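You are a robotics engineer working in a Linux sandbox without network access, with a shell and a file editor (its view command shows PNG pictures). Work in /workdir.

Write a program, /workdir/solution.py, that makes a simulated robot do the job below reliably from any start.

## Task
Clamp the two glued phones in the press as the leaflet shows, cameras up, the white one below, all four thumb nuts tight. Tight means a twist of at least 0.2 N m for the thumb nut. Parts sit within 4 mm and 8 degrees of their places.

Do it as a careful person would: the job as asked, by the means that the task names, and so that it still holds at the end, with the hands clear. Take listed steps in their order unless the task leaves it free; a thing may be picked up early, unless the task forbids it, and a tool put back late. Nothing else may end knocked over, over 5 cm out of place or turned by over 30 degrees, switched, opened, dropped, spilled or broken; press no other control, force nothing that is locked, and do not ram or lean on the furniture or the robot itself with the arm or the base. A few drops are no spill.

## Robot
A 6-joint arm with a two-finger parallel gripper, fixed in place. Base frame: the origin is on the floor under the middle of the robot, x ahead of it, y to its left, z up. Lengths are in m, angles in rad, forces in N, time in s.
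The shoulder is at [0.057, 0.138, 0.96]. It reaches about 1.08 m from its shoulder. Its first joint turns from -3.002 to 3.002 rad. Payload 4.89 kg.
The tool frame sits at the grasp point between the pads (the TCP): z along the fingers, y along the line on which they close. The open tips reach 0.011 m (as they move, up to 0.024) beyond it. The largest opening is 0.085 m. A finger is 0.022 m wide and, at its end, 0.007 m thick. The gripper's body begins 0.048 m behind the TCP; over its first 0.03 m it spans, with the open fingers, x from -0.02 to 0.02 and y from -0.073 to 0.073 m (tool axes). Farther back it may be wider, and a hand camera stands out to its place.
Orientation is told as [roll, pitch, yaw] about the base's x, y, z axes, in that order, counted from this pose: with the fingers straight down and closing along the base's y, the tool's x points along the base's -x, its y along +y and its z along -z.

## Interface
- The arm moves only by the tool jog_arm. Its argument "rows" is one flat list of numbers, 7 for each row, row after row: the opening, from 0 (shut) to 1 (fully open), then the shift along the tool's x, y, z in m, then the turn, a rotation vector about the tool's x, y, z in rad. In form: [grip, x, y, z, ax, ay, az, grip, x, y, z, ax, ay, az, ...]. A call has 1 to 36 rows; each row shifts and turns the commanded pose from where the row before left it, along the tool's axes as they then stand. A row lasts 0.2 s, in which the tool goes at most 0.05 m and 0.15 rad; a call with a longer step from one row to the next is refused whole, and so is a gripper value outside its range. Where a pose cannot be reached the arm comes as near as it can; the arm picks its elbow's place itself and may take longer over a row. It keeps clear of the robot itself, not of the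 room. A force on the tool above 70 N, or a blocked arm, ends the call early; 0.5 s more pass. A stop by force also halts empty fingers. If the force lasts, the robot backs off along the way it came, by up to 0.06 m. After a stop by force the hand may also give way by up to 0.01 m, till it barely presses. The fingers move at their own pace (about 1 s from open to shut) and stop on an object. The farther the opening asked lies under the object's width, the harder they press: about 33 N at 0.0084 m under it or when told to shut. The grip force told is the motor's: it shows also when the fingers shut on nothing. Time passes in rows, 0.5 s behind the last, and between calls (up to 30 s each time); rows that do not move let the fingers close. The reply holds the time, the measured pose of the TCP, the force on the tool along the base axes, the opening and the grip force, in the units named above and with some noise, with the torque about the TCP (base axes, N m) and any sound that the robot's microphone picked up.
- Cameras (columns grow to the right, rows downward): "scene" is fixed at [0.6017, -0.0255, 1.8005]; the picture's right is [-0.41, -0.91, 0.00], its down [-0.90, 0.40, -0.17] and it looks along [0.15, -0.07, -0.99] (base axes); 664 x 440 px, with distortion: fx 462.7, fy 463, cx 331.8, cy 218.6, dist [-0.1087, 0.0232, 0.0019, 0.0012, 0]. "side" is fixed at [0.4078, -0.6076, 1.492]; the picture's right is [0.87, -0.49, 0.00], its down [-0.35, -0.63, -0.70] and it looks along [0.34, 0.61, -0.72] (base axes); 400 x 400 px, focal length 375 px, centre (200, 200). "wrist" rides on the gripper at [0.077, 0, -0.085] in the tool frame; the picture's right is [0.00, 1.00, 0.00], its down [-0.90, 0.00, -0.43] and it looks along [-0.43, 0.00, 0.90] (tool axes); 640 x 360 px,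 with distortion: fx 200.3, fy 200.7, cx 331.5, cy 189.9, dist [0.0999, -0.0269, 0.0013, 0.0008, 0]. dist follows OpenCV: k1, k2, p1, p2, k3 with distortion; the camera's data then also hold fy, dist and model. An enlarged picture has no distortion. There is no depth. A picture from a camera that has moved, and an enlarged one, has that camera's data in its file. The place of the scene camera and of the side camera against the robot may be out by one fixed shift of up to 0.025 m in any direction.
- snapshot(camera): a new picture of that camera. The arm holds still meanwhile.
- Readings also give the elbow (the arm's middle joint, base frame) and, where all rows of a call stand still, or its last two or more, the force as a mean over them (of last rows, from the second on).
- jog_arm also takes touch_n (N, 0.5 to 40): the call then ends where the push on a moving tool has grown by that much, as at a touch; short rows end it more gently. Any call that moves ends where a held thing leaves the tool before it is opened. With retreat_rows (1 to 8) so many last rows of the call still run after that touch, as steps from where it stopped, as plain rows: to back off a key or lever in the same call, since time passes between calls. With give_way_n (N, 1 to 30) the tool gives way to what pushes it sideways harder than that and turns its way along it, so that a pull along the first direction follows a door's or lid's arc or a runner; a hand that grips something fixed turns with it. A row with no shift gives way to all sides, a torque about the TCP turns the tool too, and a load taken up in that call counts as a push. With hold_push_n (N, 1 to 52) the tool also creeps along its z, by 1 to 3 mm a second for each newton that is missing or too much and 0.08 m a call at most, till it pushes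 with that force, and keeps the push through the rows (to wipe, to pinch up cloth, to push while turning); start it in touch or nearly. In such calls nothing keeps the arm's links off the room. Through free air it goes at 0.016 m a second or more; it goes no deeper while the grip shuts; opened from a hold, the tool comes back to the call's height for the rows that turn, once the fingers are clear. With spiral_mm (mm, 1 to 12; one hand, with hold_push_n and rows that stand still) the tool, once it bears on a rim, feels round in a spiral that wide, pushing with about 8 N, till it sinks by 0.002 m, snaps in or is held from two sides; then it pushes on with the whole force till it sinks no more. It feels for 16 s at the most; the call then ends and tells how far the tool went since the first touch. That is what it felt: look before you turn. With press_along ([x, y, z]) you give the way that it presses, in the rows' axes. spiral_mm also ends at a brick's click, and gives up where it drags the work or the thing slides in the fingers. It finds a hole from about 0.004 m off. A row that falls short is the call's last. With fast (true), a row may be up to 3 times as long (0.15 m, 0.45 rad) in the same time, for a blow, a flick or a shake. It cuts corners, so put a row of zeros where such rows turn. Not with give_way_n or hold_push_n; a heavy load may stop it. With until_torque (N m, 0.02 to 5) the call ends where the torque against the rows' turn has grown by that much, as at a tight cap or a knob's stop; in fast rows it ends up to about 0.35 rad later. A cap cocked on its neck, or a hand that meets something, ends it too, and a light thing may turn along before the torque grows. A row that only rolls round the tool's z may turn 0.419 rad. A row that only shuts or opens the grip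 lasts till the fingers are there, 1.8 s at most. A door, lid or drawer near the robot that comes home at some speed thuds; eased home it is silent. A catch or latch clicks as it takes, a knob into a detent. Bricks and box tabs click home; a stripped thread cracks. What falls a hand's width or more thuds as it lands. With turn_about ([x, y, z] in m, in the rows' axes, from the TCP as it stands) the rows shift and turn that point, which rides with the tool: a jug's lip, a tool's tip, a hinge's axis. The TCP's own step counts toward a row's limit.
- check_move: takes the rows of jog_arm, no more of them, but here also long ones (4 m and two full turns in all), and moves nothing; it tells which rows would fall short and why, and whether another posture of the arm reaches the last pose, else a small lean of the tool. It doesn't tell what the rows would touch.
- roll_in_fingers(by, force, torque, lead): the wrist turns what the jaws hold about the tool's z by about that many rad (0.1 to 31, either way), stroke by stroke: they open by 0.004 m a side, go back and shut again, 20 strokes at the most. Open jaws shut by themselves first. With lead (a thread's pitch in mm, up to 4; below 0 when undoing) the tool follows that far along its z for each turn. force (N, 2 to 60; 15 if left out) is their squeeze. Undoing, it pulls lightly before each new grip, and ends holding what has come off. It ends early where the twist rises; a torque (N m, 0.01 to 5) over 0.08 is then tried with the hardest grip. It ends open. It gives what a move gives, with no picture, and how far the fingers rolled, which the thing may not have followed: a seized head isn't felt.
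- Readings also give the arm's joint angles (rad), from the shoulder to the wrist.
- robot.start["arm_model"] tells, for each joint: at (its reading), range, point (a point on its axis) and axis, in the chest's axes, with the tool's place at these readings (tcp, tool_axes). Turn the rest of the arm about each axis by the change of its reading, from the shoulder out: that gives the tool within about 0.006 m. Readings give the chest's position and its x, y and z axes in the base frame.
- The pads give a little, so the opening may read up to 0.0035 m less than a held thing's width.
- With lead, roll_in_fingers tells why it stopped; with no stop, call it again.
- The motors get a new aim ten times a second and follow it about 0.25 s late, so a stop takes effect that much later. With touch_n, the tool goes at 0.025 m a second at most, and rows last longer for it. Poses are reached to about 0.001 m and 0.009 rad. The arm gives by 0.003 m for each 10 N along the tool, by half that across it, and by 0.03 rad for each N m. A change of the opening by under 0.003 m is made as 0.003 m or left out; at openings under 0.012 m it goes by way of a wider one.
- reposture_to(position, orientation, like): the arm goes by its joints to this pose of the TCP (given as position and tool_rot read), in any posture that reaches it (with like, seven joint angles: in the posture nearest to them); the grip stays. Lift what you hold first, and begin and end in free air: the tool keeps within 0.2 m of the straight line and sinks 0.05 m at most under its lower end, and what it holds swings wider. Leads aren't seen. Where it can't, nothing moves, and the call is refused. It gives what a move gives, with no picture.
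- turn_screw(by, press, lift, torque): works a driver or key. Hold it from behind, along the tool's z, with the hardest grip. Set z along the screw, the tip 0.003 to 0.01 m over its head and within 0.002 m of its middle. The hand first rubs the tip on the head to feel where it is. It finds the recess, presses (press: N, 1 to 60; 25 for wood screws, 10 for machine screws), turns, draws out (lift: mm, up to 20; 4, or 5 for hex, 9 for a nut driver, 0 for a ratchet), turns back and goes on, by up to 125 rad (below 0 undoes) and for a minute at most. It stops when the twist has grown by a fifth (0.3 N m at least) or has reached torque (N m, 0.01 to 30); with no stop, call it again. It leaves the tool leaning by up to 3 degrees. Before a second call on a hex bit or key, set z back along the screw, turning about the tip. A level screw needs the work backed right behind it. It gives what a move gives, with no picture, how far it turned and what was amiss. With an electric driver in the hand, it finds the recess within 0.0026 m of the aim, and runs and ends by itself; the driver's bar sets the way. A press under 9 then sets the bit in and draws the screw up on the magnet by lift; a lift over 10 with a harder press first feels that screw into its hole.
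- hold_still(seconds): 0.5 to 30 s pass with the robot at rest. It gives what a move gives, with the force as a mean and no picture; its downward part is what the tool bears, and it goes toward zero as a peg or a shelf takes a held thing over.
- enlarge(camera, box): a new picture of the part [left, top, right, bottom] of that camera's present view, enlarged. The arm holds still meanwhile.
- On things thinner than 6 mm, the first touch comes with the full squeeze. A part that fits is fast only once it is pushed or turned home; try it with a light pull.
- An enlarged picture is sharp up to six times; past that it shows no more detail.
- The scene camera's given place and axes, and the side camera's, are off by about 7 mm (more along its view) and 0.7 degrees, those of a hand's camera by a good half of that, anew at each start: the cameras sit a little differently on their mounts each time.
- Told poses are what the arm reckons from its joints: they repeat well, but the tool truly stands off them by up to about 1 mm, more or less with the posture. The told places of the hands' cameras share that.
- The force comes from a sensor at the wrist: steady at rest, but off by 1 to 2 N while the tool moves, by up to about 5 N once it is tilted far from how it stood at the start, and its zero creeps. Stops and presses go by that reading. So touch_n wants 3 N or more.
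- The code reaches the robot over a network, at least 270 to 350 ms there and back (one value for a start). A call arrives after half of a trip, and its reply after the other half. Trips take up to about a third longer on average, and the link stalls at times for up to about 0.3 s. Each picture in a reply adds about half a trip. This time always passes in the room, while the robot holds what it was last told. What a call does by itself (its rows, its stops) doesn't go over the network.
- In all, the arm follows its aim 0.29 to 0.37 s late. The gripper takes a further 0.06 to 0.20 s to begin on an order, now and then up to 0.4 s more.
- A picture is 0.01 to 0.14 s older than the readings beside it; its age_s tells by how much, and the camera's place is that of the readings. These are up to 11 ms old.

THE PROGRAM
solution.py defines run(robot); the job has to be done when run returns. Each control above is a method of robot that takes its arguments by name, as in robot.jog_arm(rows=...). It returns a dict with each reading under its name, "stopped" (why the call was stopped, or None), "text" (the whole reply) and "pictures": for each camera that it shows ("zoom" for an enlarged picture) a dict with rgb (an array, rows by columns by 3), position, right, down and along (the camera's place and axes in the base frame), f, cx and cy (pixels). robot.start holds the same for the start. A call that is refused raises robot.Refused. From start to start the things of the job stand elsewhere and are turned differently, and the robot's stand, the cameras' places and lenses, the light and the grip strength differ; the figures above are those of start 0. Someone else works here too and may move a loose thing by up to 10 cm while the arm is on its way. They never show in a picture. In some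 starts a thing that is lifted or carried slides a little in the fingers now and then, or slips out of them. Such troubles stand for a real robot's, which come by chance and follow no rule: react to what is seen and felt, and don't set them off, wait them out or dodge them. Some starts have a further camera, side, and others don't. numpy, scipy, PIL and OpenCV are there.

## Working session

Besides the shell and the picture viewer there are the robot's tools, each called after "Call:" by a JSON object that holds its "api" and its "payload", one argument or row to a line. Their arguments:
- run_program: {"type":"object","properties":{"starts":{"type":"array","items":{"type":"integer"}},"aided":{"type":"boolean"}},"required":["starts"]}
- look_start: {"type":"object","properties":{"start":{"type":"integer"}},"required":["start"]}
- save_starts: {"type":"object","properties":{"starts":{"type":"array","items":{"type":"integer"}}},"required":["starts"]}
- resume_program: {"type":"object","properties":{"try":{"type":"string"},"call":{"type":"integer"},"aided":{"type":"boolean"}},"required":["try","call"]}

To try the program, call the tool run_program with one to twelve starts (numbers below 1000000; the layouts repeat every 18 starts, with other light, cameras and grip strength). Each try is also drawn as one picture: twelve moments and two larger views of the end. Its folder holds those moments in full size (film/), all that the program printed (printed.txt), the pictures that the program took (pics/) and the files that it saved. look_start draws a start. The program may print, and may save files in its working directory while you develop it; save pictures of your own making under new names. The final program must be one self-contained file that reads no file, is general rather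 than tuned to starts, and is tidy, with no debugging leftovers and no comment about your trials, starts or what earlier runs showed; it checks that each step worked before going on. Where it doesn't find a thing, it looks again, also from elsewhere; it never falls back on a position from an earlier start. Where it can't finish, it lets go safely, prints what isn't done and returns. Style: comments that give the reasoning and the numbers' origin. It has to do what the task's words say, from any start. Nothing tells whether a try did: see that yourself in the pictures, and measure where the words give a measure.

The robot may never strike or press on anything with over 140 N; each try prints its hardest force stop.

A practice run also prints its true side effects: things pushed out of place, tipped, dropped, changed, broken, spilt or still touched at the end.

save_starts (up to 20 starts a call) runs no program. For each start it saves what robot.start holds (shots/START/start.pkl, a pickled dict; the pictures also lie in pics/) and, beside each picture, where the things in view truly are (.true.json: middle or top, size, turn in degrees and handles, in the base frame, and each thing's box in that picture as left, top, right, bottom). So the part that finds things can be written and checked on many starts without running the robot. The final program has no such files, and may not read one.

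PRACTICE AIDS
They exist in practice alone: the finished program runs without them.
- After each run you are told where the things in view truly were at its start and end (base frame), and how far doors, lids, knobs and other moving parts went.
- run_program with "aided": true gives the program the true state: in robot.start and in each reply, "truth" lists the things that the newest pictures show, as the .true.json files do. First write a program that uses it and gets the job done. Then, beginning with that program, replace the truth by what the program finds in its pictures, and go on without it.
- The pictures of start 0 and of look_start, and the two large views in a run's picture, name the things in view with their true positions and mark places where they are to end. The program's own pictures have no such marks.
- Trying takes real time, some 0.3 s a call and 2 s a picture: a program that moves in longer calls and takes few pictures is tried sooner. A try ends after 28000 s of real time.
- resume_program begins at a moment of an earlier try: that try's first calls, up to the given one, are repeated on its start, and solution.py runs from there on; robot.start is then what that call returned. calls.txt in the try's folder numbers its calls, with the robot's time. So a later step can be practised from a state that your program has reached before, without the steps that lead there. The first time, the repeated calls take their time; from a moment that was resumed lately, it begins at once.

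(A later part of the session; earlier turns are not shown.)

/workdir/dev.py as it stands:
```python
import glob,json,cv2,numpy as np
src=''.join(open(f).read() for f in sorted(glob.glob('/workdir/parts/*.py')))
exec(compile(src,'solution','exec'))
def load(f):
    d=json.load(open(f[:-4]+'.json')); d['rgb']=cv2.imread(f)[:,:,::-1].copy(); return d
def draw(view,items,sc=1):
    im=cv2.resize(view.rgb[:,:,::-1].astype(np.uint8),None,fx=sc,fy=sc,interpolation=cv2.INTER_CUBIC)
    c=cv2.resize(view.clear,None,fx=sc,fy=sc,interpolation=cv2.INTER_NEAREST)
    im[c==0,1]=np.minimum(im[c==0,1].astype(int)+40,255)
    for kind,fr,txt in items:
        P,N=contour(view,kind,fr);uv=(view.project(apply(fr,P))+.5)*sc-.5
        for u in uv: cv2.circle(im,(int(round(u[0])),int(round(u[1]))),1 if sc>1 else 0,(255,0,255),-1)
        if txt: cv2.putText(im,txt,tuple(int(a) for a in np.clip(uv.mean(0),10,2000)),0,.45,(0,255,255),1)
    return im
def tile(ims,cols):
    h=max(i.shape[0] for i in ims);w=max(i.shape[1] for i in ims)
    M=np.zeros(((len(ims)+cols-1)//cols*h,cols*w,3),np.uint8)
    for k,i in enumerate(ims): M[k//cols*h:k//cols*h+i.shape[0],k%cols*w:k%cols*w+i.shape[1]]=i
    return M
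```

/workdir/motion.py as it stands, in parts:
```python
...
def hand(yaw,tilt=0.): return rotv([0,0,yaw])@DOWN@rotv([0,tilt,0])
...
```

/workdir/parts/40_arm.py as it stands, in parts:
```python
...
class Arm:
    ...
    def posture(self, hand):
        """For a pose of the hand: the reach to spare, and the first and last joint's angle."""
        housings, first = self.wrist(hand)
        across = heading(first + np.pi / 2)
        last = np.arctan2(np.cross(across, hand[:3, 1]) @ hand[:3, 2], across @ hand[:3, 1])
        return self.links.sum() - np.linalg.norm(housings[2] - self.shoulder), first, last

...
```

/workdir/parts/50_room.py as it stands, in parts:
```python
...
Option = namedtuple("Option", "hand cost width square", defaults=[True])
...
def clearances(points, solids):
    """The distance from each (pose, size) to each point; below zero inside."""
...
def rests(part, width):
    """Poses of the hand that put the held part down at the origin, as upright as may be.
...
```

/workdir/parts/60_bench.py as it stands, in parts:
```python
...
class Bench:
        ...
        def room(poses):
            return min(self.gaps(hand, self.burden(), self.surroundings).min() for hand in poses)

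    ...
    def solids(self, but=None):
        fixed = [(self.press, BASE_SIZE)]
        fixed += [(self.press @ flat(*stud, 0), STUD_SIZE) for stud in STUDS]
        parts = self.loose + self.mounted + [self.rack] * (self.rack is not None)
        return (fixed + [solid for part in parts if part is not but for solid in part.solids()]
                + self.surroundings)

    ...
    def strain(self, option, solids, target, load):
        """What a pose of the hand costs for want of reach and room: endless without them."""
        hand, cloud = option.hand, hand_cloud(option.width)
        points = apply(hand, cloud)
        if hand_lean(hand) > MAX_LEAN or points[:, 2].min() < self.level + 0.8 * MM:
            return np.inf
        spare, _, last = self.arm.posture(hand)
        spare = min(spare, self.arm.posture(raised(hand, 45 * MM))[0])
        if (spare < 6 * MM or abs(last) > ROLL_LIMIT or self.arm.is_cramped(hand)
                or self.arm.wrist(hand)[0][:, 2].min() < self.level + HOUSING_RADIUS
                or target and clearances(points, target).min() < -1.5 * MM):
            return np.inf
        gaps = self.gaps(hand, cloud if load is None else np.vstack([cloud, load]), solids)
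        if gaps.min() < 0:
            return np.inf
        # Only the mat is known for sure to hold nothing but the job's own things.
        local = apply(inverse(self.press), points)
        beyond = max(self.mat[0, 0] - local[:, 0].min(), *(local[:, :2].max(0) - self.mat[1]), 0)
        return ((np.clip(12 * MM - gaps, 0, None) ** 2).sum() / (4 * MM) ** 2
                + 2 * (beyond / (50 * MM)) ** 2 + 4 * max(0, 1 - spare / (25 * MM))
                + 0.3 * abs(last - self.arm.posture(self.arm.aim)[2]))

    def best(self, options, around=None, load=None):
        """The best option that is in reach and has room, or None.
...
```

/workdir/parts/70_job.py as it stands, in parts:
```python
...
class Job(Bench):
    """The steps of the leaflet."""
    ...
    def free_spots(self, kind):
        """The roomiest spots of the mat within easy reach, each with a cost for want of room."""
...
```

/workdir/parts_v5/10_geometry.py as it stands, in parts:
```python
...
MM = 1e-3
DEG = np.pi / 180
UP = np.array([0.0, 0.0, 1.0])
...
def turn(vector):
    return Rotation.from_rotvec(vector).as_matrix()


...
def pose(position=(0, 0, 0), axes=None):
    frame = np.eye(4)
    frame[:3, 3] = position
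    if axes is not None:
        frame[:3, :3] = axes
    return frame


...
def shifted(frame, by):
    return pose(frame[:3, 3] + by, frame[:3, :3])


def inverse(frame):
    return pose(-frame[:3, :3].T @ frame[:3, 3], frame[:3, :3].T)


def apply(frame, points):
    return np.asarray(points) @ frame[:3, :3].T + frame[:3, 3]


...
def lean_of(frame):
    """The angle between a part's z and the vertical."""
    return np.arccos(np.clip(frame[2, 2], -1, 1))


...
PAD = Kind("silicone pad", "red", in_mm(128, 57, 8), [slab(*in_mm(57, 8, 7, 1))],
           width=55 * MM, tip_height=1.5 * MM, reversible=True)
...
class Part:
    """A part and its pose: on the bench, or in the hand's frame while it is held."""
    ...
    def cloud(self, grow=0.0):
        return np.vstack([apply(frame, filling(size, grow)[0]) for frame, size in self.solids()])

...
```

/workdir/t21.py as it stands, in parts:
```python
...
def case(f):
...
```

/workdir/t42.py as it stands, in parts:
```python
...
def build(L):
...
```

```bash
cd /workdir && ls runs/033_start63 | head -60; grep -n "" runs/033_start63/log.txt | sed -n 60,130p | cut -c1-200
```

```text
calls.txt
film
film.png
log.txt
pics
printed.txt
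s001_base.jpg
s002_base.jpg
s003_base.jpg
s004_base.jpg
s005_see_stop_pin.jpg
s006_see_stop_pin.jpg
s007.pkl
s007_found.jpg
s008.pkl
s008_found.jpg
s009_held_stop_pin.jpg
s010_see_stop_pin.jpg
s011_see_stop_pin.jpg
s012_held_stop_pin.jpg
s013_see_silicone_pad.jpg
s014_see_silicone_pad.jpg
s015.pkl
s015_found.jpg
s016.pkl
s016_found.jpg
s017.pkl
s017_found.jpg
s018.pkl
s018_found.jpg
s019.pkl
s019_found.jpg
s020.pkl
s020_found.jpg
s021.pkl
s021_found.jpg
s022.pkl
s022_found.jpg
s023.pkl
s023_found.jpg
s024.pkl
s024_found.jpg
s025_held_silicone_pad.jpg
s026_pin.jpg
s027_pin.jpg
s028_see_white_phone.jpg
s029_see_white_phone.jpg
s030.pkl
s030_found.jpg
s031_held_white_phone.jpg
s032_pin.jpg
s033_pin.jpg
s034_see_silicone_pad.jpg
s035_see_silicone_pad.jpg
s036_held_silicone_pad.jpg
s037_see_green_phone.jpg
s038_see_green_phone.jpg
s039_held_green_phone.jpg
s040_see_silicone_pad.jpg
s041_see_silicone_pad.jpg
60: 159.2   best of 1928 (0.1s) cost 16.8/16.8 gap 13.3 yaw/lean -150.0 [-0. 45.  0.] spare 0.560 j6 2.33 w 10.0 True
61: 174.1 gripped 0.01 True [23.7 -0.  53.5] [ 100.9 -100.9  -41.7] [-1.0, 0.7, -0.5]
62: 178.9   best of 36 (0.1s) cost 0.0/0.0 gap 14.4 yaw/lean -120.0 [ -0. -45.   0.] spare 0.136 j6 2.21 w 10.0 True
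63: 183.5 held stop pin 0.88 [1.  0.5 1.6] [-0.1  0.9 -0. ]
64: 183.5   steady 0.87 [2.4 0.5 0.1] [ 0.   0.1 -0. ] s009
65: 183.5   best of 36 (0.1s) cost 0.0/0.0 gap 15.9 yaw/lean -120.0 [  0. -45.   0.] spare 0.137 j6 2.21 w 10.0 True
66: 186.5 settle [-0.21  0.42  0.11]
67: 189.3 settle [-0.21  0.42  0.01]
68: 192.2 settle [-0.11  0.22  0.21]
69: 194.3 insert short -0.4  [-1.0, 0.5, 3.2] 0.0096
70: 197.7 confirm 0.76
71: 197.7 === mount stop pin real 226
72: 197.7   best of 36 (0.1s) cost 0.0/0.8 gap 22.0 yaw/lean 0.0 [0. 0. 0.] spare 0.136 j6 -0.05 w 10.0 True
73: 203.6 sight stop pin 0.66 [-0.  -1.1  0. ] [ 0.  0. -0.] s010
74: 203.6   best of 36 (0.1s) cost 0.0/0.1 gap 22.0 yaw/lean 0.0 [0. 0. 0.] spare 0.135 j6 -0.05 w 10.0 True
75: 206.0 sight stop pin 0.69 [ 0.1  0.3 -0. ] [ 0.  0. -0.] s011
76: 211.7 gripped 0.01 True [-0.   0.  60.3] [127.4 127.    0.2] [0.2, -0.4, 0.8]
77: 214.1   best of 36 (0.1s) cost -0.0/0.2 gap 11.2 yaw/lean 0.0 [0. 0. 0.] spare 0.216 j6 -0.48 w 10.0 True
78: 217.2 held stop pin 0.88 [ 0.1  0.1 -1.1] [ 0.2 -0.7  0. ]
79: 217.2   steady 0.8 [-0.7 -0.  -0. ] [ 0.1 -0.1 -0. ] s012
80: 217.2   best of 36 (0.1s) cost -0.0/0.2 gap 10.4 yaw/lean 0.0 [0. 1. 0.] spare 0.212 j6 -0.48 w 10.0 True
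81: 220.2 settle [ 0.37  0.06 -0.01]
82: 222.3 insert short 1.0  [-1.9, 0.3, 4.7] 0.01
83: 226.3 confirm 0.86
84: 226.3 === mount silicone pad real 258
85: 226.3   best of 38 (0.1s) cost 0.0/10.6 gap 17.4 yaw/lean 8.0 [0. 0. 0.] spare 0.332 j6 -0.03 w 55.0 True
86: 230.5 sight silicone pad 1.0 [0.5 0.  0.1] [0.  0.  0.3] s013
87: 230.5   best of 46 (0.0s) cost 0.0/10.9 gap 17.3 yaw/lean 8.0 [0. 0. 0.] spare 0.332 j6 -0.03 w 55.0 True
88: 236.4 sight silicone pad 0.95 [-0.1 -0.1  0.1] [0.  0.  0.2] s014
89: 242.2 gripped 0.0552 True [ 0.4  0.  21.6] [  0. 180.   0.] [-0.1, -0.4, 1.3]
90: 244.7   best of 2 (0.0s) cost 0.0/7.4 gap 1.4 yaw/lean -90.0 [0. 0. 0.] spare 0.237 j6 1.18 w 55.0 True
91: 246.2 CHAOS drop silicone pad [-278.  -96.  129.]
92: 249.8 go stopped: the held thing left the tool 0.0464
93: 249.8 LOST silicone pad 0.0464 [-253.4  -87.5  146.5] [ 110.6 -142.    -0. ] 
94: 253.1 === mount silicone pad real 286
95: 275.0    hypothesis 0.00 like 0.80 share 0.16 lean 64 0.01 0.3 False [650. 145. 759.]
96: 275.0    hypothesis 0.31 like 0.68 share 0.45 lean 0 0.01 0 False [650. 141. 753.]
97: 275.0    hypothesis 0.25 like 0.77 share 0.36 lean 121 0.01 0.3 False [649. 150. 761.]
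98: 275.0    hypothesis 0.23 like 0.60 share 0.23 lean 0 0.01 0 False [647. 152. 747.]
99: 275.0    hypothesis 0.73 like 0.80 share 0.81 lean 20 0.01 0.3 False [648. 140. 748.]
100: 275.0    hypothesis 0.63 like 0.74 share 0.63 lean 0 0.01 0 False [648. 139. 744.]
101: 275.0    hypothesis 0.31 like 0.68 share 0.33 lean 0 0.0 0 False [650. 139. 733.]
102: 275.0    hypothesis 0.01 like 0.13 share 0.05 lean 0 0 0 True [ 737. -126.  751.]
103: 275.0 examined silicone pad [-254.  -88.] score 0.73 at [-269.4  -90.    19.1] lean 20 s015 TRUTH off [-2.  1.  4.] tilt 12
104: 275.0   best of 2372 (0.6s) cost 7.1/15.9 gap 15.5 yaw/lean 12.0 [-20.  -2.   0.] spare 0.323 j6 -0.06 w 55.0 True
105: 292.9 gripped 0.0464 False [ 4.  -0.  18.9] [   0.  -172.4    0. ] [-0.9, 0.9, 0.1]
106: 292.9 LOST silicone pad 0.0464 [-273.6  -87.8   33.8] [-126.2  102.8  -15.5] stopped in row 1: the held thing left the tool; the commande
107: 297.4 === mount silicone pad real 331
108: 318.5    hypothesis 0.00 like 0.79 share 0.42 lean 63 0.01 0.3 False [650. 145. 758.]
109: 318.5    hypothesis 0.21 like 0.58 share 0.22 lean 0 0.01 0 False [649. 144. 750.]
110: 318.5    hypothesis 0.61 like 0.77 share 0.68 lean 24 0.01 0.3 False [651. 134. 750.]
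111: 318.5    hypothesis 0.64 like 0.71 share 0.64 lean 0 0.01 0 False [651. 133. 746.]
112: 318.5    hypothesis 0.35 like 0.66 share 0.37 lean 0 0.0 0 False [653. 133. 733.]
113: 318.5    hypothesis 0.76 like 0.77 share 0.84 lean 22 0.01 0.3 False [651. 134. 748.]
114: 318.5    hypothesis 0.64 like 0.71 share 0.64 lean 0 0.01 0 False [651. 133. 746.]
115: 318.5    hypothesis 0.32 like 0.66 share 0.34 lean 0 0.0 0 False [652. 132. 733.]
116: 318.5    hypothesis 0.14 like 0.73 share 0.16 lean 107 0.01 0.3 False [653. 134. 762.]
117: 318.5    hypothesis 0.60 like 0.70 share 0.60 lean 0 0.01 0 False [651. 134. 749.]
118: 318.5    hypothesis 0.00 like 0.46 share 0.16 lean 95 0.01 0.3 False [648. 150. 745.]
119: 318.5    hypothesis 0.20 like 0.57 share 0.21 lean 0 0.01 0 False [647. 146. 745.]
120: 318.5    hypothesis 0.27 like 0.57 share 0.29 lean 0 0.0 0 False [649. 146. 733.]
121: 318.5    hypothesis 0.02 like 0.16 share 0.07 lean 0 0 0 True [ 735. -125.  751.]
122: 318.5 examined silicone pad [-268.  -90.] score 0.76 at [-263.3  -87.3   19.1] lean 22 s016 TRUTH off [-1.  2.  3.] tilt 14
123: 318.5   best of 2285 (0.5s) cost 8.2/16.0 gap 14.5 yaw/lean 16.0 [-21.  -2.   0.] spare 0.353 j6 -0.14 w 55.0 True
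124: 336.7 gripped 0.0556 True [-20.    0.   21.4] [179.6  -0.  -11.7] [-1.0, 0.8, 1.4]
125: 341.4   best of 2: none
126: 341.4   best of 1584 (3.8s) cost 13.9/15.5 gap 14.2 yaw/lean 90.0 [0. 0. 0.] spare 0.118 j6 -2.05 w 56.0 True
127: 352.2 set aside short 6.1 lean 8 at [99. 91.  8.] True
128: 359.0 === mount silicone pad real 402
129: 377.2    hypothesis 0.76 like 0.96 share 0.85 lean 3 0.01 0.3 False [ 832. -227.  738.]
130: 377.2    hypothesis 0.47 like 0.87 share 0.48 lean 0 0.0 0 False [ 834. -226.  733.]
```

```bash
cd /workdir && cat parts/50_room.py
```

```text
# ---------------------------------------------------------------- room for the hand

FINGER_HALF_WIDTH = 11 * MM
FINGER_PLAY = 9 * MM                 # the fingers open by this much round a part
PUSH_GAP = 6 * MM                    # the fingers come down this far behind what they push
HOUSING_RADIUS = 60 * MM             # of the wrist's joints
MAX_LEAN = 60.5 * DEG                # beyond it the hand's body would meet the bench

# A pose of the hand with a cost for being less than ideal. `width` is what lies between the
# fingers; a `square` grasp holds a part by its sides, so that its pose is known afterwards.
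Option = namedtuple("Option", "hand cost width square", defaults=[True])


def finger_sections(width):
    """Cuts through one finger as (z, half x, inner y, outer y), from the tip backwards."""
    tip, inner = tip_reach(width), width / 2
    return [(tip, FINGER_HALF_WIDTH, inner, inner + 7.5 * MM),
            (tip - 20 * MM, FINGER_HALF_WIDTH, inner, inner + 12 * MM),
            (tip - 40 * MM, 14 * MM, inner, inner + 22 * MM),
            (-48 * MM, 20 * MM, inner, inner + 31 * MM)]


@lru_cache(maxsize=64)
def hand_cloud(width):
    """Points on the hand, with the room that the fingers need to open from `width`."""
    cuts = np.array(finger_sections(width)) + [0, 0, 0, FINGER_PLAY / 2]
    body = in_mm((-48, 20, 0, 0), (-78, 30, 0, 73), (-110, 40, 0, 60), (-200, 45, 0, 45))
    body[0, 3] = cuts[-1, 3]
    points = []
    for sections, across in ((cuts, 3), (body, 9)):
        for a, b in zip(sections, sections[1:]):
            for z, half, inner, outer in np.linspace(a, b, 4):
                points += [(x, side * y, z) for x in np.linspace(-half, half, 5)
                           for y in np.linspace(inner, outer, across) for side in (1, -1)]
    camera = product(in_mm(50, 65, 80, 97), in_mm(-20, -7, 7, 20), in_mm(-110, -90, -72))
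    return np.unique(np.round(points + list(camera), 6), axis=0)


def clearances(points, solids):
    """The distance from each (pose, size) to each point; below zero inside."""
    frames, sizes = (np.array(column) for column in zip(*solids))
    local = (points - frames[:, None, :3, 3]) @ frames[:, :3, :3]
    x, y, z = local.transpose(2, 0, 1)
    half_x, half_y, half_z = sizes.T[..., None] / 2
    beside = np.where(half_x == half_y, np.hypot(x, y) - half_x,
                      np.maximum(np.abs(x) - half_x, np.abs(y) - half_y))
    return np.maximum(beside, np.abs(z - half_z) - half_z)


def grasps(part):
    """Poses of the hand round an upright part.

    A leaning hand reaches farther, but mostly has to set the part down and take it anew.
    """
    kind, frame = part.kind, part.frame
    if kind.round or kind is PLATE:
        yaws, offsets = np.arange(36) * 10 * DEG, [0]
    else:
        yaws, offsets = yaw_of(frame) + np.array([0, np.pi]), in_mm(0, -10, 10, -20, 20)
    for yaw, tilt in product(yaws, np.arange(-45, 46, 5) * DEG):
        axes = hand_pose((0, 0, 0), yaw, (0, tilt, 0))[:3, :3]
        # The lower corner of a leaning finger comes near the part's middle.
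        slope = axes[2, 0]
        x = -np.clip(12 * MM * slope, -7 * MM, 7 * MM)
        height = kind.tip_height + (FINGER_HALF_WIDTH - abs(x)) * abs(slope)
        for offset in offsets:
            spot = apply(frame, [offset, 0, height]) - axes @ [x, 0, tip_reach(kind.width)]
            cost = 6 * (abs(tilt) > DEG) + 15 * abs(tilt) + abs(offset) / (6 * MM)
            yield Option(pose(spot, axes), cost, kind.width)


def pinches(kind):
    """Where a part can be held: the points, the line of closing and the width, in its frame."""
    length, width, height = kind.size
    if kind.round or kind is PLATE:
        heights = {PIN: in_mm(9, 27, 45), PLATE: [20 * MM]}.get(kind, [kind.middle[2]])
        for yaw in np.arange(12) * 15 * DEG:
            yield [z * UP for z in heights], heading(yaw), kind.width
    else:
        along = in_mm(0, -20, 20, -38, 38, -54, 54)
        yield [(x, 0, height / 2) for x in along], heading(np.pi / 2), kind.width
    if kind.round:
        yield [height / 2 * UP], UP, height
    else:
        x, y = length / 2 - 9 * MM, width / 2 - 7 * MM
        yield [(i * x, j * y, height / 2) for i in (-1, -0.5, 0, 0.5, 1) for j in (-1, 0, 1)
               if abs(i) == 1 or j], UP, height


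def grasps_anyhow(part):
    """Poses of the hand round a part in any pose.

    Best are those that lean little, and from which little more lean sets the part upright.
    """
    kind, frame = part.kind, part.frame
    for points, line, width in pinches(kind):
        by_faces = line is UP
        start = heading(0) if by_faces else -UP
        # Flat sides may be met askew; the fingers then turn the part or hold it by its edges.
        skews = [0] if kind.round or (kind is PLATE and not by_faces) else [0, -12, 12, -24, 24]
        for side, angle, skew in product((1, -1), np.arange(48) * 7.5 * DEG, np.array(skews) * DEG):
            y, z = side * line, turn(line * angle) @ start
            axes = frame[:3, :3] @ np.c_[np.cross(y, z), y, z] @ turn([skew, 0, 0])
            lean, slant = hand_lean(axes), np.arccos(np.clip(-z[2], -1, 1))
            if lean > MAX_LEAN or (kind is PLATE and not by_faces and slant > MAX_LEAN):
                continue
            over = kind.reversible and slant > np.pi / 2
            cost = (3 * (lean ** 2 + (np.pi - slant if over else slant) ** 2) / (45 * DEG) ** 2
                    + abs(skew) / (3 * DEG) + 4 * (by_faces or skew != 0))
            span = round(width + 24 * MM * abs(np.sin(skew)), 4)
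            for point, depth, x in product(points, in_mm(2.5, 5, 9), in_mm(0, -4, 4, -8, 8)):
                if by_faces and not kind.round and (x or depth < 4 * MM):
                    continue
                # A pin is best held near the end that will be its top.
                aside = (abs(point[2] - (9 if over else 45) * MM) / (4 * MM) if kind is PIN
                         else abs(point[0]) / (12 * MM))
                tip = tip_reach(span) - depth - width / 2 * abs(np.sin(skew))
                yield Option(pose(apply(frame, point) - axes @ [x, 0, tip], axes),
                             cost + aside + (x / (5 * MM)) ** 2 + (10 * MM / depth) ** 2 / 5,
                             span, not (by_faces or skew))


def rests(part, width):
    """Poses of the hand that put the held part down at the origin, as upright as may be.

    Given with each is the lean that is left to the part, from which it falls onto its foot.
    """
    kind = part.kind
    righting = turn_between(-UP, part.frame[:3, 2])
    slant = np.linalg.norm(righting)
    # Chamfers and the nut's narrow collar make the round parts tip over sooner than a box.
    margin = (19 if kind.round else 12) * DEG
    tipping = max(np.arctan(kind.size[1] / kind.size[2]) - margin, 1 * DEG)
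    # If it cannot be righted in one go, it is laid on its side or its back at a free spot.
    for left in [*np.arange(0, tipping, 7.5 * DEG), *[np.pi / 2] * int(kind.round), np.pi]:
        if abs(slant - left) < MAX_LEAN:
            hand = pose(axes=DOWN @ turn(-righting * (1 - left / max(slant, 1e-9))))
            load = apply(hand, part.outline())
            gap = max(0, load[:, 2].min() - apply(hand, hand_cloud(width))[:, 2].min() + 1 * MM)
            hand = shifted(hand, -np.r_[load[:, :2].mean(0), load[:, 2].min() - gap])
            cost = left / (6 * DEG) + 2 * (hand_lean(hand) / (45 * DEG)) ** 2 + gap / (2 * MM)
            for yaw in np.arange(24) * 15 * DEG:
                yield Option(flat(0, 0, 0, yaw) @ hand, cost, width)


def pushes(points, way, spacing):
    """Poses of the hand behind a thing, given by its points, that is to be pushed a level way."""
    low, high = points[:, 2].min(), points[:, 2].max()
    behind = np.r_[points[:, :2].mean(0), low + 2.5 * MM]
    behind += way * ((points @ way).min() - behind @ way - PUSH_GAP)
    for side, tilt, y in product((1, -1), np.arange(-45, 46, 5) * DEG, in_mm(0, -4, 4)):
        hand = hand_pose((0, 0, 0), np.arctan2(side * way[1], side * way[0]), (0, tilt, 0))
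        cloud = apply(hand, hand_cloud(spacing))
        lowest = cloud[:, 2].min()
        front = (cloud[cloud[:, 2] < lowest + high - low] @ way).max()
        yield Option(shifted(hand, behind - front * way - lowest * UP + y * hand[:3, 1]),
                     10 * abs(tilt) + abs(y) / MM, spacing)


def drags(part):
    """Poses of the shut fingers on top of a pad or phone that lies flat."""
    if part.kind not in (PAD, *PHONES) or lean_of(part.frame) > 1 * DEG:
        return
    for x, y, yaw, tilt in product(in_mm(0, -20, 20, -40, 40), in_mm(0, -12, 12),
                                   np.arange(4) * np.pi / 2, np.arange(-45, 46, 15) * DEG):
        hand = hand_pose((0, 0, 0), yaw_of(part.frame) + yaw, (0, tilt, 0))
        # Leaning fingers touch with the lower edge of their tips.
        edge = -FINGER_HALF_WIDTH * np.sign(round(hand[2, 0], 3))
        spot = apply(part.frame, [x, y, part.kind.size[2]]) - apply(hand, [edge, 0, tip_reach(0)])
        yield Option(shifted(hand, spot), 10 * abs(tilt) + np.hypot(x, y) / (10 * MM), 0.0)
```

View /workdir/runs/033_start63/s018_found.jpg

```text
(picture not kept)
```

```bash
cd /workdir && grep -n "" runs/033_start63/log.txt | sed -n 129,230p | grep -v hypothesis | cut -c1-200; grep stock runs/033_start63/log.txt
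```

```text
142: 377.2 examined silicone pad [99. 91.] score 0.76 at [98.3 92.9  9. ] lean 3 s017 TRUTH off [-1.  1.  0.] tilt 4
143: 377.2   best of 226 (0.2s) cost 7.5/8.4 gap 11.3 yaw/lean -90.0 [ 1. -3.  0.] spare 0.123 j6 1.11 w 55.0 True
144: 392.3 gripped 0.0552 True [19.4 -0.  19.9] [  0.  179.6   0. ] [0.0, -0.2, 1.3]
145: 396.9   best of 2: none
146: 396.9   best of 1224 (2.7s) cost 14.3/14.8 gap 9.7 yaw/lean -45.0 [  0. -15.   0.] spare 0.425 j6 0.71 w 55.0 True
147: 407.1 set aside short -1.2 lean 15 at [-201. -149.   16.] True
148: 412.9 === mount silicone pad real 465
162: 435.2 examined silicone pad [-201. -149.] score 0.81 at [-199.6 -148.7    9.4] lean 4 s018 TRUTH off [-1. -0.  1.] tilt 4
163: 435.2   best of 68 (0.2s) cost 6.5/7.1 gap 11.0 yaw/lean -44.0 [ 3. -3.  0.] spare 0.413 j6 0.64 w 55.0 True
164: 451.0 gripped 0.0552 True [ 4.8  0.  18.5] [180.  -0.  -0.] [-0.5, 0.2, 1.1]
165: 455.8   best of 2: none
166: 455.8   best of 1824 (3.1s) cost 15.5/16.3 gap 24.1 yaw/lean -150.0 [ 0. 15.  0.] spare 0.484 j6 2.46 w 55.0 True
167: 467.6 set aside short 0.8 lean 15 at [-222. -168.   16.] True
168: 473.6 === mount silicone pad real 529
182: 499.6 examined silicone pad [-222. -168.] score 0.81 at [-221.5 -168.6   13.6] lean 8 s019 TRUTH off [-1.  1. -0.] tilt 8
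183: 499.6   best of 4 (0.2s) cost 5.3/5.4 gap 21.2 yaw/lean -150.0 [-1.  8.  0.] spare 0.447 j6 2.50 w 55.0 True
184: 514.1 gripped 0.0548 True [ 1.2  0.  15.2] [  0. 180.  -0.] [-0.6, 0.3, 0.2]
185: 518.8   best of 2: none
186: 518.8   best of 1824 (3.7s) cost 14.3/16.3 gap 7.8 yaw/lean -45.0 [  0. -15.   0.] spare 0.436 j6 0.73 w 55.0 True
187: 530.3 set aside short 0.8 lean 15 at [-201. -149.   16.] True
188: 536.0 === mount silicone pad real 597
200: 558.7 examined silicone pad [-201. -149.] score 0.83 at [-199.6 -150.7    9.2] lean 3 s020 TRUTH off [-1. -0.  0.] tilt 4
201: 558.7   best of 129 (0.3s) cost 6.6/8.1 gap 11.3 yaw/lean 136.0 [-2. -5.  0.] spare 0.391 j6 -2.55 w 55.0 True
202: 579.0 gripped 0.0552 True [-3.5  0.  19.6] [   0.  -172.9   -0. ] [-0.5, -0.1, 1.6]
203: 583.6   best of 2: none
204: 583.6   best of 984 (3.1s) cost 14.2/14.6 gap 10.3 yaw/lean 135.0 [-0.  8.  0.] spare 0.417 j6 -2.44 w 55.0 True
205: 591.3 set aside short -0.7 lean 15 at [-201. -149.   16.] True
206: 597.2 === mount silicone pad real 660
218: 615.7 examined silicone pad [-201. -149.] score 0.83 at [-198.7 -147.9    9.4] lean 3 s021 TRUTH off [-0. -0.  1.] tilt 4
219: 615.7   best of 252 (0.4s) cost 7.2/9.3 gap 9.5 yaw/lean 135.0 [-2. 17.  0.] spare 0.448 j6 -2.42 w 55.0 True
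220: 637.6 gripped 0.0552 True [-4.4  0.  19.2] [178.4  -0.   23.7] [-1.5, 0.7, 0.3]
221: 642.4   best of 2: none
222: 642.4   best of 1824 (3.2s) cost 15.3/16.1 gap 27.5 yaw/lean 30.0 [-0.  0.  0.] spare 0.417 j6 -0.61 w 55.0 True
223: 654.1 set aside short 0.1 lean 15 at [-222. -168.   16.] True
224: 659.8 === mount silicone pad real 720
  47.0   stock silicone pad 0.86 [-329. -114.]
  47.0   stock silicone pad 0.8 [-192.   27.]
  47.0   stock white phone 0.74 [ 244. -148.]
  47.0   stock buffer sleeve 0.73 [-253. -132.]
  47.0   stock buffer sleeve 0.73 [-148. -194.]
  47.0   stock buffer sleeve 0.68 [ -80. -185.]
  47.0   stock thumb nut 0.68 [ -29. -217.]
  47.0   stock buffer sleeve 0.67 [-143. -144.]
  47.0   stock press plate 0.67 [202.  62.]
  47.0   stock silicone pad 0.65 [-204.  -69.]
  47.0   stock pin rack 0.64 [-204.  104.]
  47.0   stock thumb nut 0.51 [ -52. -124.]
  47.0   stock thumb nut 0.45 [  43. -144.]
  47.0   stock green phone 0.43 [194. -52.]
  47.0   stock thumb nut 0.43 [ 125. -149.]
```

```bash
cd /workdir && cat mkstate.py && sed -n 1,60p t42.py && grep -n "load" parts/*.py | cut -c1-160 && grep -n "def cloud" -A14 parts/*.py
```

```text
# writes a practice harness head that restores the job's map from a search dump
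import sys,pickle,numpy as np
from t21 import *
d,kind,views,b=case(sys.argv[1])
L=lambda a:'np.array(%r)'%np.round(a,6).tolist()
P=lambda p:'Part(_KN[%r], %s, %r)'%(p.kind.name,L(p.frame),bool(p.strayed))
print(f'''_KN={{k.name:k for k in [*KIT,RACK]}}
def restore(robot):
    robot.start["pictures"]={{c:robot.snapshot(camera=c)["pictures"][c] for c in ("scene","wrist")}}
    job=Job(robot); job.arm.opening=min(job.arm.width(),FULL_OPENING)
    job.press={L(b.press)}; job.level=job.press[2,3]; job.mat={L(b.mat)}
    job.surroundings=[{", ".join("(%s,%s)"%(L(f),L(s)) for f,s in b.surroundings)}]
    job.rack={P(b.rack)}
    job.loose=[{", ".join(map(P,b.loose))}]
    job.mounted=[{", ".join(map(P,b.mounted))}]
    job.wrist.mount={L(inverse(views[0].told)@views[0].camera)}
    job.wrist.balance(job.wrist.snapshot()); job.scene.balance(job.scene.snapshot())
    return job
def truth_of(job,word,near):
    t=job.robot.snapshot(camera="wrist").get("truth") or []
    t=[x for x in t if word in str(x.get("name"))]
    if not t: return None
    x=min(t,key=lambda x:np.linalg.norm(np.array(x["centre"])-near))
    return np.round(apply(inverse(job.press),x["centre"])/MM,1).tolist(),x["yaw"],x.get("tilt")
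''')
# offline: is there a grasp, push or drag wherever a part could be moved to?
import sys,pickle,re,time
from dev import *
import dev
dev.log=lambda *a:None
def nums(s): return np.array([float(x) for x in re.findall(r'-?\d+\.?\d*(?:e[-+]?\d+)?',s)])
class R: pass
def build(L):
    r=R(); r.start=pickle.load(open(f'shots/{L}/start.pkl','rb'))
    j=Job(r)
    s=54+L; d=f'runs/{"021" if s<66 else "025"}_start{s}/log.txt'; lines=open(d).read().splitlines()
    p=nums([l for l in lines if ' press [' in l][0])[1:7]; j.press=flat(*p[:3]*MM,p[5]*DEG); j.level=j.press[2,3]
    j.mat=nums([l for l in lines if ' mat [' in l][0])[1:].reshape(2,2)*MM
    f=nums([l for l in lines if ' leaflet ' in l][0])[2:]
    leaf=(j.press@pose(f[:3]*MM,turn(f[3:]*DEG))@pose(axes=turn([-25*DEG,0,0])),LEAFLET.size+in_mm(30,30,30))
    j.surroundings=[(j.press@flat((x0+x1)/2,(y0+y1)/2,0),np.array([x1-x0,y1-y0,h])) for x0,y0,x1,y1,h in KEEP_OUT]+[leaf]
    T={}
    for c in ('scene','side','wrist'):
        try:
            for t in json.load(open(f'shots/{L}/pics/000_{c}.true.json'))['things']: T[t['name'],*t['centre']]=t
        except FileNotFoundError: pass
    K={'silicone pad':PAD,'glued phone':WHITE,'press plate':PLATE,'buffer sleeve':SLEEVE,'thumb nut':NUT}
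    j.loose=[Part(K[t['name']],flat(*t['centre'][:2],j.level,t['yaw']*DEG)) for t in T.values() if t['name'] in K]
    j.rack=Part(RACK,j.press@flat(-205*MM,105*MM,0))
    j.arm.aim=hand_pose(apply(j.press,[0,0,.2]),0)
    j.stand_over=lambda o:None
    return j,leaf
def one(L):
    j,leaf=build(L); out=[]; n=dict(grasp=0,anyhow=0,push=0,drag=0,none=0); how=[]
    j.push=lambda *a:how.append('push'); j.drag=lambda *a:how.append('drag')
    real=(leaf[0],LEAFLET.size)
    foot=leaf[0]@pose(axes=turn([25*DEG,0,0]))
    def under(pts):
        q=apply(inverse(foot),pts); return ((abs(q[:,0])<.21)&(q[:,1]>-.004)&(q[:,1]<.135)).any()
    for part in list(j.loose):
        home=part.frame
        for r,a in product((.06,.1),range(0,360,30)):
            part.frame=shifted(home,r*heading(a*DEG+r*100)); pts=part.cloud(); loc=apply(inverse(j.press),pts)
            others=[s for s in j.solids(but=part) if not any(s is x for x in j.surroundings)]+[real]
            if under(pts) or loc[:,0].max()>.342 or loc[:,0].min()<-.464 or loc[:,1].min()<-.24 or clearances(pts,others).min()<2*MM: continue
            at=apply(inverse(j.press),part.frame[:3,3]); yaw=yaw_of(inverse(j.press)@part.frame)/DEG; before=part.frame
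            if j.plan_grasp(part): n['grasp']+=1; continue
            part.strayed=True; g=j.plan_grasp(part); part.strayed=False
            if g: n['anyhow']+=1; continue
            try: j.shove(part); n[how[-1]]+=1
            except Trouble:
                n['none']+=1; out.append(f'{part.kind.name[-6:]}({at[0]/MM:.0f},{at[1]/MM:.0f},{yaw:.0f}|{clearances(pts,[real]).min()/MM:.0f},r{j.arm.posture(hand_pose(before[:3,3],0))[0]/MM:.0f})')
        part.frame=home
    return f'{L} {len(j.loose)} {n} '+' '.join(out)
if __name__=='__main__':
    from multiprocessing import Pool
    for s in Pool(2).imap(one,[int(a) for a in sys.argv[1:]] or range(18)): print(s,flush=True)
parts/50_room.py:138:            load = apply(hand, part.outline())
parts/50_room.py:139:            gap = max(0, load[:, 2].min() - apply(hand, hand_cloud(width))[:, 2].min() + 1 * MM)
parts/50_room.py:140:            hand = shifted(hand, -np.r_[load[:, :2].mean(0), load[:, 2].min() - gap])
parts/60_bench.py:89:        """The pose moved up or down so that the lowest point of hand and load is at `height`."""
parts/60_bench.py:171:    def strain(self, option, solids, target, load):
parts/60_bench.py:183:        gaps = self.gaps(hand, cloud if load is None else np.vstack([cloud, load]), solids)
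parts/60_bench.py:193:    def best(self, options, around=None, load=None):
parts/60_bench.py:196:        `around` is a part that the fingers are to go round, `load` more points that need room.
parts/60_bench.py:205:            cost = option.cost + self.strain(option, solids, target, load)
parts/70_job.py:52:        # Crosswise until none turns any more: a nut may go on once the others share its load.
parts/70_job.py:462:        place = self.best(options, load=part.cloud())
parts/10_geometry.py:234:    def cloud(self, grow=0.0):
parts/10_geometry.py-235-        return np.vstack([apply(frame, filling(size, grow)[0]) for frame, size in self.solids()])
parts/10_geometry.py-236-
parts/10_geometry.py-237-    def note_lens(self, view, hand=np.eye(4)):
parts/10_geometry.py-238-        """Turn a phone's frame end for end if its lens is seen at the other end."""
parts/10_geometry.py-239-        if self.kind in PHONES:
parts/10_geometry.py-240-            # Glare can whiten the lens in one view, so all views count together.
parts/10_geometry.py-241-            self.lens_evidence += lens_end(view, hand @ self.frame)
parts/10_geometry.py-242-            if self.lens_evidence < 0:
parts/10_geometry.py-243-                self.frame = self.frame @ flat(0, 0, 0, np.pi)
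parts/10_geometry.py-244-                self.lens_evidence *= -1
```

```bash
cd /workdir && cp -r parts parts_v6 && python3 - <<'E'
import re
p='parts/60_bench.py'; s=open(p).read()
old='''        beyond = max(self.mat[0, 0] - local[:, 0].min(), *(local[:, :2].max(0) - self.mat[1]), 0)
        return ((np.clip(12 * MM - gaps, 0, None) ** 2).sum() / (4 * MM) ** 2
                + 2 * (beyond / (50 * MM)) ** 2 + 4 * max(0, 1 - spare / (25 * MM))
                + 0.3 * abs(last - self.arm.posture(self.arm.aim)[2]))
'''
new='''        beyond = max(self.mat[0, 0] - local[:, 0].min(), *(local[:, :2].max(0) - self.mat[1]), 0)
        propped = load is not None and self.overhangs(apply(hand, load), solids)
        return ((np.clip(12 * MM - gaps, 0, None) ** 2).sum() / (4 * MM) ** 2
                + 2 * (beyond / (50 * MM)) ** 2 + 4 * max(0, 1 - spare / (25 * MM))
                + 0.3 * abs(last - self.arm.posture(self.arm.aim)[2]) + 20 * propped)
'''
assert old in s; s=s.replace(old,new)
old='''    def strain(self, option, solids, target, load):
'''
new='''    def overhangs(self, points, solids):
        """Would a thing that is let go here come to lie on something else than the bench?"""
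        return clearances(points * [1, 1, 0] + (self.level + 3 * MM) * UP, solids).min() < 3 * MM

    def strain(self, option, solids, target, load):
'''
assert old in s; s=s.replace(old,new)
old='''`load` more points that need room.'''
new='''`load` points on one to set down.'''
assert old in s; s=s.replace(old,new)
open(p,'w').write(s)
E
python3 build.py && cat dev.py | head -20; sed -n 1,40p t21.py; grep -n "def filling" -A14 parts/10_geometry.py
```

```text
2240 lines
import glob,json,cv2,numpy as np
src=''.join(open(f).read() for f in sorted(glob.glob('/workdir/parts/*.py')))
exec(compile(src,'solution','exec'))
def load(f):
    d=json.load(open(f[:-4]+'.json')); d['rgb']=cv2.imread(f)[:,:,::-1].copy(); return d
def draw(view,items,sc=1):
    im=cv2.resize(view.rgb[:,:,::-1].astype(np.uint8),None,fx=sc,fy=sc,interpolation=cv2.INTER_CUBIC)
    c=cv2.resize(view.clear,None,fx=sc,fy=sc,interpolation=cv2.INTER_NEAREST)
    im[c==0,1]=np.minimum(im[c==0,1].astype(int)+40,255)
    for kind,fr,txt in items:
        P,N=contour(view,kind,fr);uv=(view.project(apply(fr,P))+.5)*sc-.5
        for u in uv: cv2.circle(im,(int(round(u[0])),int(round(u[1]))),1 if sc>1 else 0,(255,0,255),-1)
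        if txt: cv2.putText(im,txt,tuple(int(a) for a in np.clip(uv.mean(0),10,2000)),0,.45,(0,255,255),1)
    return im
def tile(ims,cols):
    h=max(i.shape[0] for i in ims);w=max(i.shape[1] for i in ims)
    M=np.zeros(((len(ims)+cols-1)//cols*h,cols*w,3),np.uint8)
    for k,i in enumerate(ims): M[k//cols*h:k//cols*h+i.shape[0],k%cols*w:k%cols*w+i.shape[1]]=i
    return M
# offline check of make_out on dumped searches
import sys,pickle,time,os
from dev import *
import dev
V='-v' in sys.argv
dev.log=(lambda *a:print(*a)) if V else (lambda *a:None)
KN={k.name:k for k in [*KIT,RACK]}
def case(f):
    d=pickle.load(open(f,'rb')); kind=KN[d['kind']]
    views=[]
    for v in d['views']:
        w=View.__new__(View); w.__dict__.update(v); w.rgb=w.rgb.astype(np.float32); w.soft=cv2.GaussianBlur(w.rgb,(0,0),.8); views.append(w)
    b=Bench.__new__(Bench); b.press=d['press']; b.mat=d['mat']; b.level=b.press[2,3]; b.surroundings=d['surroundings']
    b.rack=Part(RACK,d['rack']) if d['rack'] is not None else None
    b.loose=[Part(KN[n],fr,s) for n,fr,s in d['loose']]; b.mounted=[Part(KN[n],fr,s) for n,fr,s in d['mounted']]
    return d,kind,views,b
def one(f):
    d,kind,views,b=case(f)
    mat=apply(b.press,list(product(*b.mat.T,[0])))
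    seats=d.get('seats')
    if seats is None:
        h=BASE_SIZE[2]+sum(p.kind.size[2] for p in b.mounted if not p.kind.round)
        seats=[b.press@pose(x) for x in PIN_HOLES] if kind is PIN else [b.press@flat(*x,h+(kind is NUT)*14*MM) for x in STUDS] if kind.round else [b.press@flat(0,0,h)]
        seats=[x for x in seats if not any(p.kind is kind and np.linalg.norm((p.frame-x)[:3,3])<2*MM for p in b.mounted)]
    seats=seats+b.rack_seats()*(kind is PIN)
    t0=time.time(); score,part=make_out(views,Space(views,kind,d['spot'],b.known(),b.solids(),mat),kind,seats)
    things=[t for t in d['truth'] or [] if kind.name.split()[-1] in str(t.get('name'))]
    c=apply(part.frame,UP*max(z+s[2] for z,s in kind.blocks)/2)
    t=min(things,key=lambda t:np.linalg.norm(t['centre']-c)) if things else dict(centre=c*0,tilt=0)
    off=(c-t['centre'])/MM; lean=lean_of(part.frame)/DEG; tt=t.get('tilt') or 0
    if kind.reversible: tt=min(tt,180-tt)
    ok=np.abs(off).max()<3.1 and abs(lean-tt)<4.5
    tag='ok  ' if ok and score>.45 else 'LOW ' if ok else 'BAD ' if score>.4 else 'none'
    return f"{tag} {f[5:]:24s} {kind.name:14s} {score:.2f} off {np.round(off)} lean {lean:.0f}/{tt} {time.time()-t0:.1f}s"
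if __name__=='__main__':
    fs=[a for a in sys.argv[1:] if a.endswith('.pkl')]
    if V: [print(one(f)) for f in fs]
    else:
        from multiprocessing import Pool
        cv2.setNumThreads(1)
140:def filling(size, grow=0.0):
141-    """Points all through a box or a drum, and which of them lie on its sides."""
142-    counts = np.rint(size / np.cbrt(size.prod() / 100)).astype(int).clip(2) + 1
143-    unit = np.stack(np.meshgrid(*(np.linspace(-1, 1, n) for n in counts)), -1).reshape(-1, 3)
144-    outward = np.abs(unit[:, :2]).max(1)
145-    if size[0] == size[1]:
146-        unit[:, :2] *= (outward / np.hypot(*unit[:, :2].T).clip(1e-9))[:, None]
147-    return unit * (size / 2 + grow) + UP * size[2] / 2, outward == 1
148-
149-
150-class Kind:
151-    """A kind of part: its colour, its shape and how it is gripped.
152-
153-    `pieces` are the corners of its convex pieces, the main one first; `blocks` are the same
154-    as (z, size) of boxes and drums; `rims` are sharp edges on its top and its underside.
```

```bash
cd /workdir && cat > t44.py <<'E'
# offline: where is a deep-held pad set down on a crowded mat, with and without the overhang cost
import t42,time
from t42 import *
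for L in range(18):
    j,leaf=build(L)
    pad=[p for p in j.loose if p.kind is PAD][0]; j.loose.remove(pad)
    row=[]
    for t,r in (([4.8,0,18.5],[180,0,0]),([1.2,0,15.2],[0,180,0]),([19.4,0,19.9],[0,179.6,0])):
        pad.frame=pose(np.array(t)*MM,turn(np.array(r)*DEG)); j.held=pad
        out=[]
        for on in (0,1):
            j.overhangs=(lambda *a:False) if not on else Job.overhangs.__get__(j)
            t0=time.time()
            options=(Option(shifted(rest.hand,spot),rest.cost+cost,.055) for rest,(spot,cost) in product(rests(pad,.055),j.free_spots(PAD)))
            p=j.best(options,load=pad.cloud())
            out.append('none' if p is None else '%d/%.0f/%.1fs'%(Job.overhangs(j,apply(p.hand,pad.cloud()),j.solids()),lean_of(p.hand@pad.frame)/DEG,time.time()-t0))
        row.append('>'.join(out))
    print(L,len(j.loose),*row,flush=True)
E
python3 t44.py
```

```text
0 13 0/0/0.3s>0/0/0.3s 0/0/0.3s>0/0/0.3s 0/0/0.3s>0/0/0.3s
1 13 0/0/0.1s>0/0/0.1s 0/0/0.1s>0/0/0.1s 0/0/0.2s>0/0/0.2s
2 13 0/0/0.3s>0/0/0.3s 0/0/0.3s>0/0/0.3s 0/0/0.3s>0/0/0.3s
3 13 0/0/0.1s>0/0/0.1s 0/0/0.1s>0/0/0.1s 0/0/0.4s>0/0/0.5s
4 13 0/0/0.1s>0/0/0.1s 0/0/0.1s>0/0/0.1s 0/0/0.1s>0/0/0.1s
5 13 0/0/0.2s>0/0/0.2s 0/0/0.2s>0/0/0.2s 0/0/0.2s>0/0/0.2s
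6 13 0/0/0.1s>0/0/0.1s 0/0/0.1s>0/0/0.1s 0/0/0.1s>0/0/0.1s
7 13 0/0/0.1s>0/0/0.1s 0/0/0.1s>0/0/0.1s 0/0/0.1s>0/0/0.1s
8 13 0/0/0.1s>0/0/0.1s 0/0/0.1s>0/0/0.1s 0/0/0.1s>0/0/0.1s
9 13 0/0/2.3s>0/0/2.3s 0/0/2.3s>0/0/2.4s 1/15/1.9s>0/0/1.8s
10 13 0/0/0.1s>0/0/0.1s 0/0/0.1s>0/0/0.1s 0/0/0.1s>0/0/0.1s
11 13 0/0/0.1s>0/0/0.2s 0/0/0.1s>0/0/0.1s 0/0/0.1s>0/0/0.1s
12 13 0/0/0.1s>0/0/0.1s 0/0/0.1s>0/0/0.1s 0/0/0.2s>0/0/0.2s
13 13 0/0/0.4s>0/0/0.4s 0/0/0.4s>0/0/0.4s 0/0/0.4s>0/0/0.4s
14 13 0/0/0.2s>0/0/0.3s 0/0/0.2s>0/0/0.3s 0/0/0.2s>0/0/0.3s
15 13 0/0/0.3s>0/0/0.3s 0/0/0.3s>0/0/0.3s 0/0/0.4s>0/0/0.4s
16 13 0/0/0.2s>0/0/0.2s 0/0/0.1s>0/0/0.2s 0/0/0.2s>0/0/0.2s
17 13 0/0/0.2s>0/0/0.2s 0/0/0.2s>0/0/0.2s 0/0/0.2s>0/0/0.2s
```

```bash
cd /workdir && cat > t45.py <<'E'
import t42,time,t21
from t42 import *
j,leaf=build(9)
d,kind,views,b=t21.case('runs/033_start63/s018.pkl')
j.press,j.mat,j.level,j.surroundings,j.rack,j.loose,j.mounted=b.press,b.mat,b.level,b.surroundings,b.rack,b.loose,b.mounted
pad=Part(PAD,np.eye(4))
for t,r in (([4.8,0,18.5],[180,0,0]),([1.2,0,15.2],[0,180,0]),([19.4,0,19.9],[0,179.6,0]),([-20,0,21.4],[179.6,0,-11.7]),([-4.4,0,19.2],[178.4,0,23.7]),([-3.5,0,19.6],[0,-172.9,0]),([0,0,21.6],[0,180,0])):
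    pad.frame=pose(np.array(t)*MM,turn(np.array(r)*DEG)); j.held=pad
    out=[]
    for on in (0,1):
        j.overhangs=(lambda *a:False) if not on else Job.overhangs.__get__(j)
        t0=time.time()
        options=(Option(shifted(rest.hand,spot),rest.cost+cost,.055) for rest,(spot,cost) in product(rests(pad,.055),j.free_spots(PAD)))
        p=j.best(options,load=pad.cloud())
        out.append('none' if p is None else 'over %d lean %.0f at %s %.1fs'%(Job.overhangs(j,apply(p.hand,pad.cloud()),j.solids()),lean_of(p.hand@pad.frame)/DEG,np.round((inverse(j.press)@p.hand@pad.frame)[:3,3]/MM),time.time()-t0))
    print(' > '.join(out))
E
python3 t45.py
```

```text
over 0 lean 0 at [-201. -169.    3.] 2.9s > over 0 lean 0 at [-201. -169.    3.] 2.8s
over 0 lean 0 at [-201. -169.    6.] 2.9s > over 0 lean 0 at [-201. -169.    6.] 2.6s
over 1 lean 15 at [-201. -149.   16.] 1.9s > over 0 lean 0 at [-221. -169.    2.] 2.4s
over 1 lean 8 at [99. 91.  8.] 2.4s > over 0 lean 8 at [-221. -169.    8.] 2.8s
over 1 lean 15 at [-222. -168.   16.] 2.7s > over 0 lean 7 at [-201. -169.    8.] 3.0s
over 1 lean 15 at [-201. -149.   16.] 2.0s > over 0 lean 23 at [-201. -171.   24.] 3.5s
over 0 lean 0 at [-201. -169.    0.] 2.6s > over 0 lean 0 at [-201. -169.    0.] 3.0s
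```

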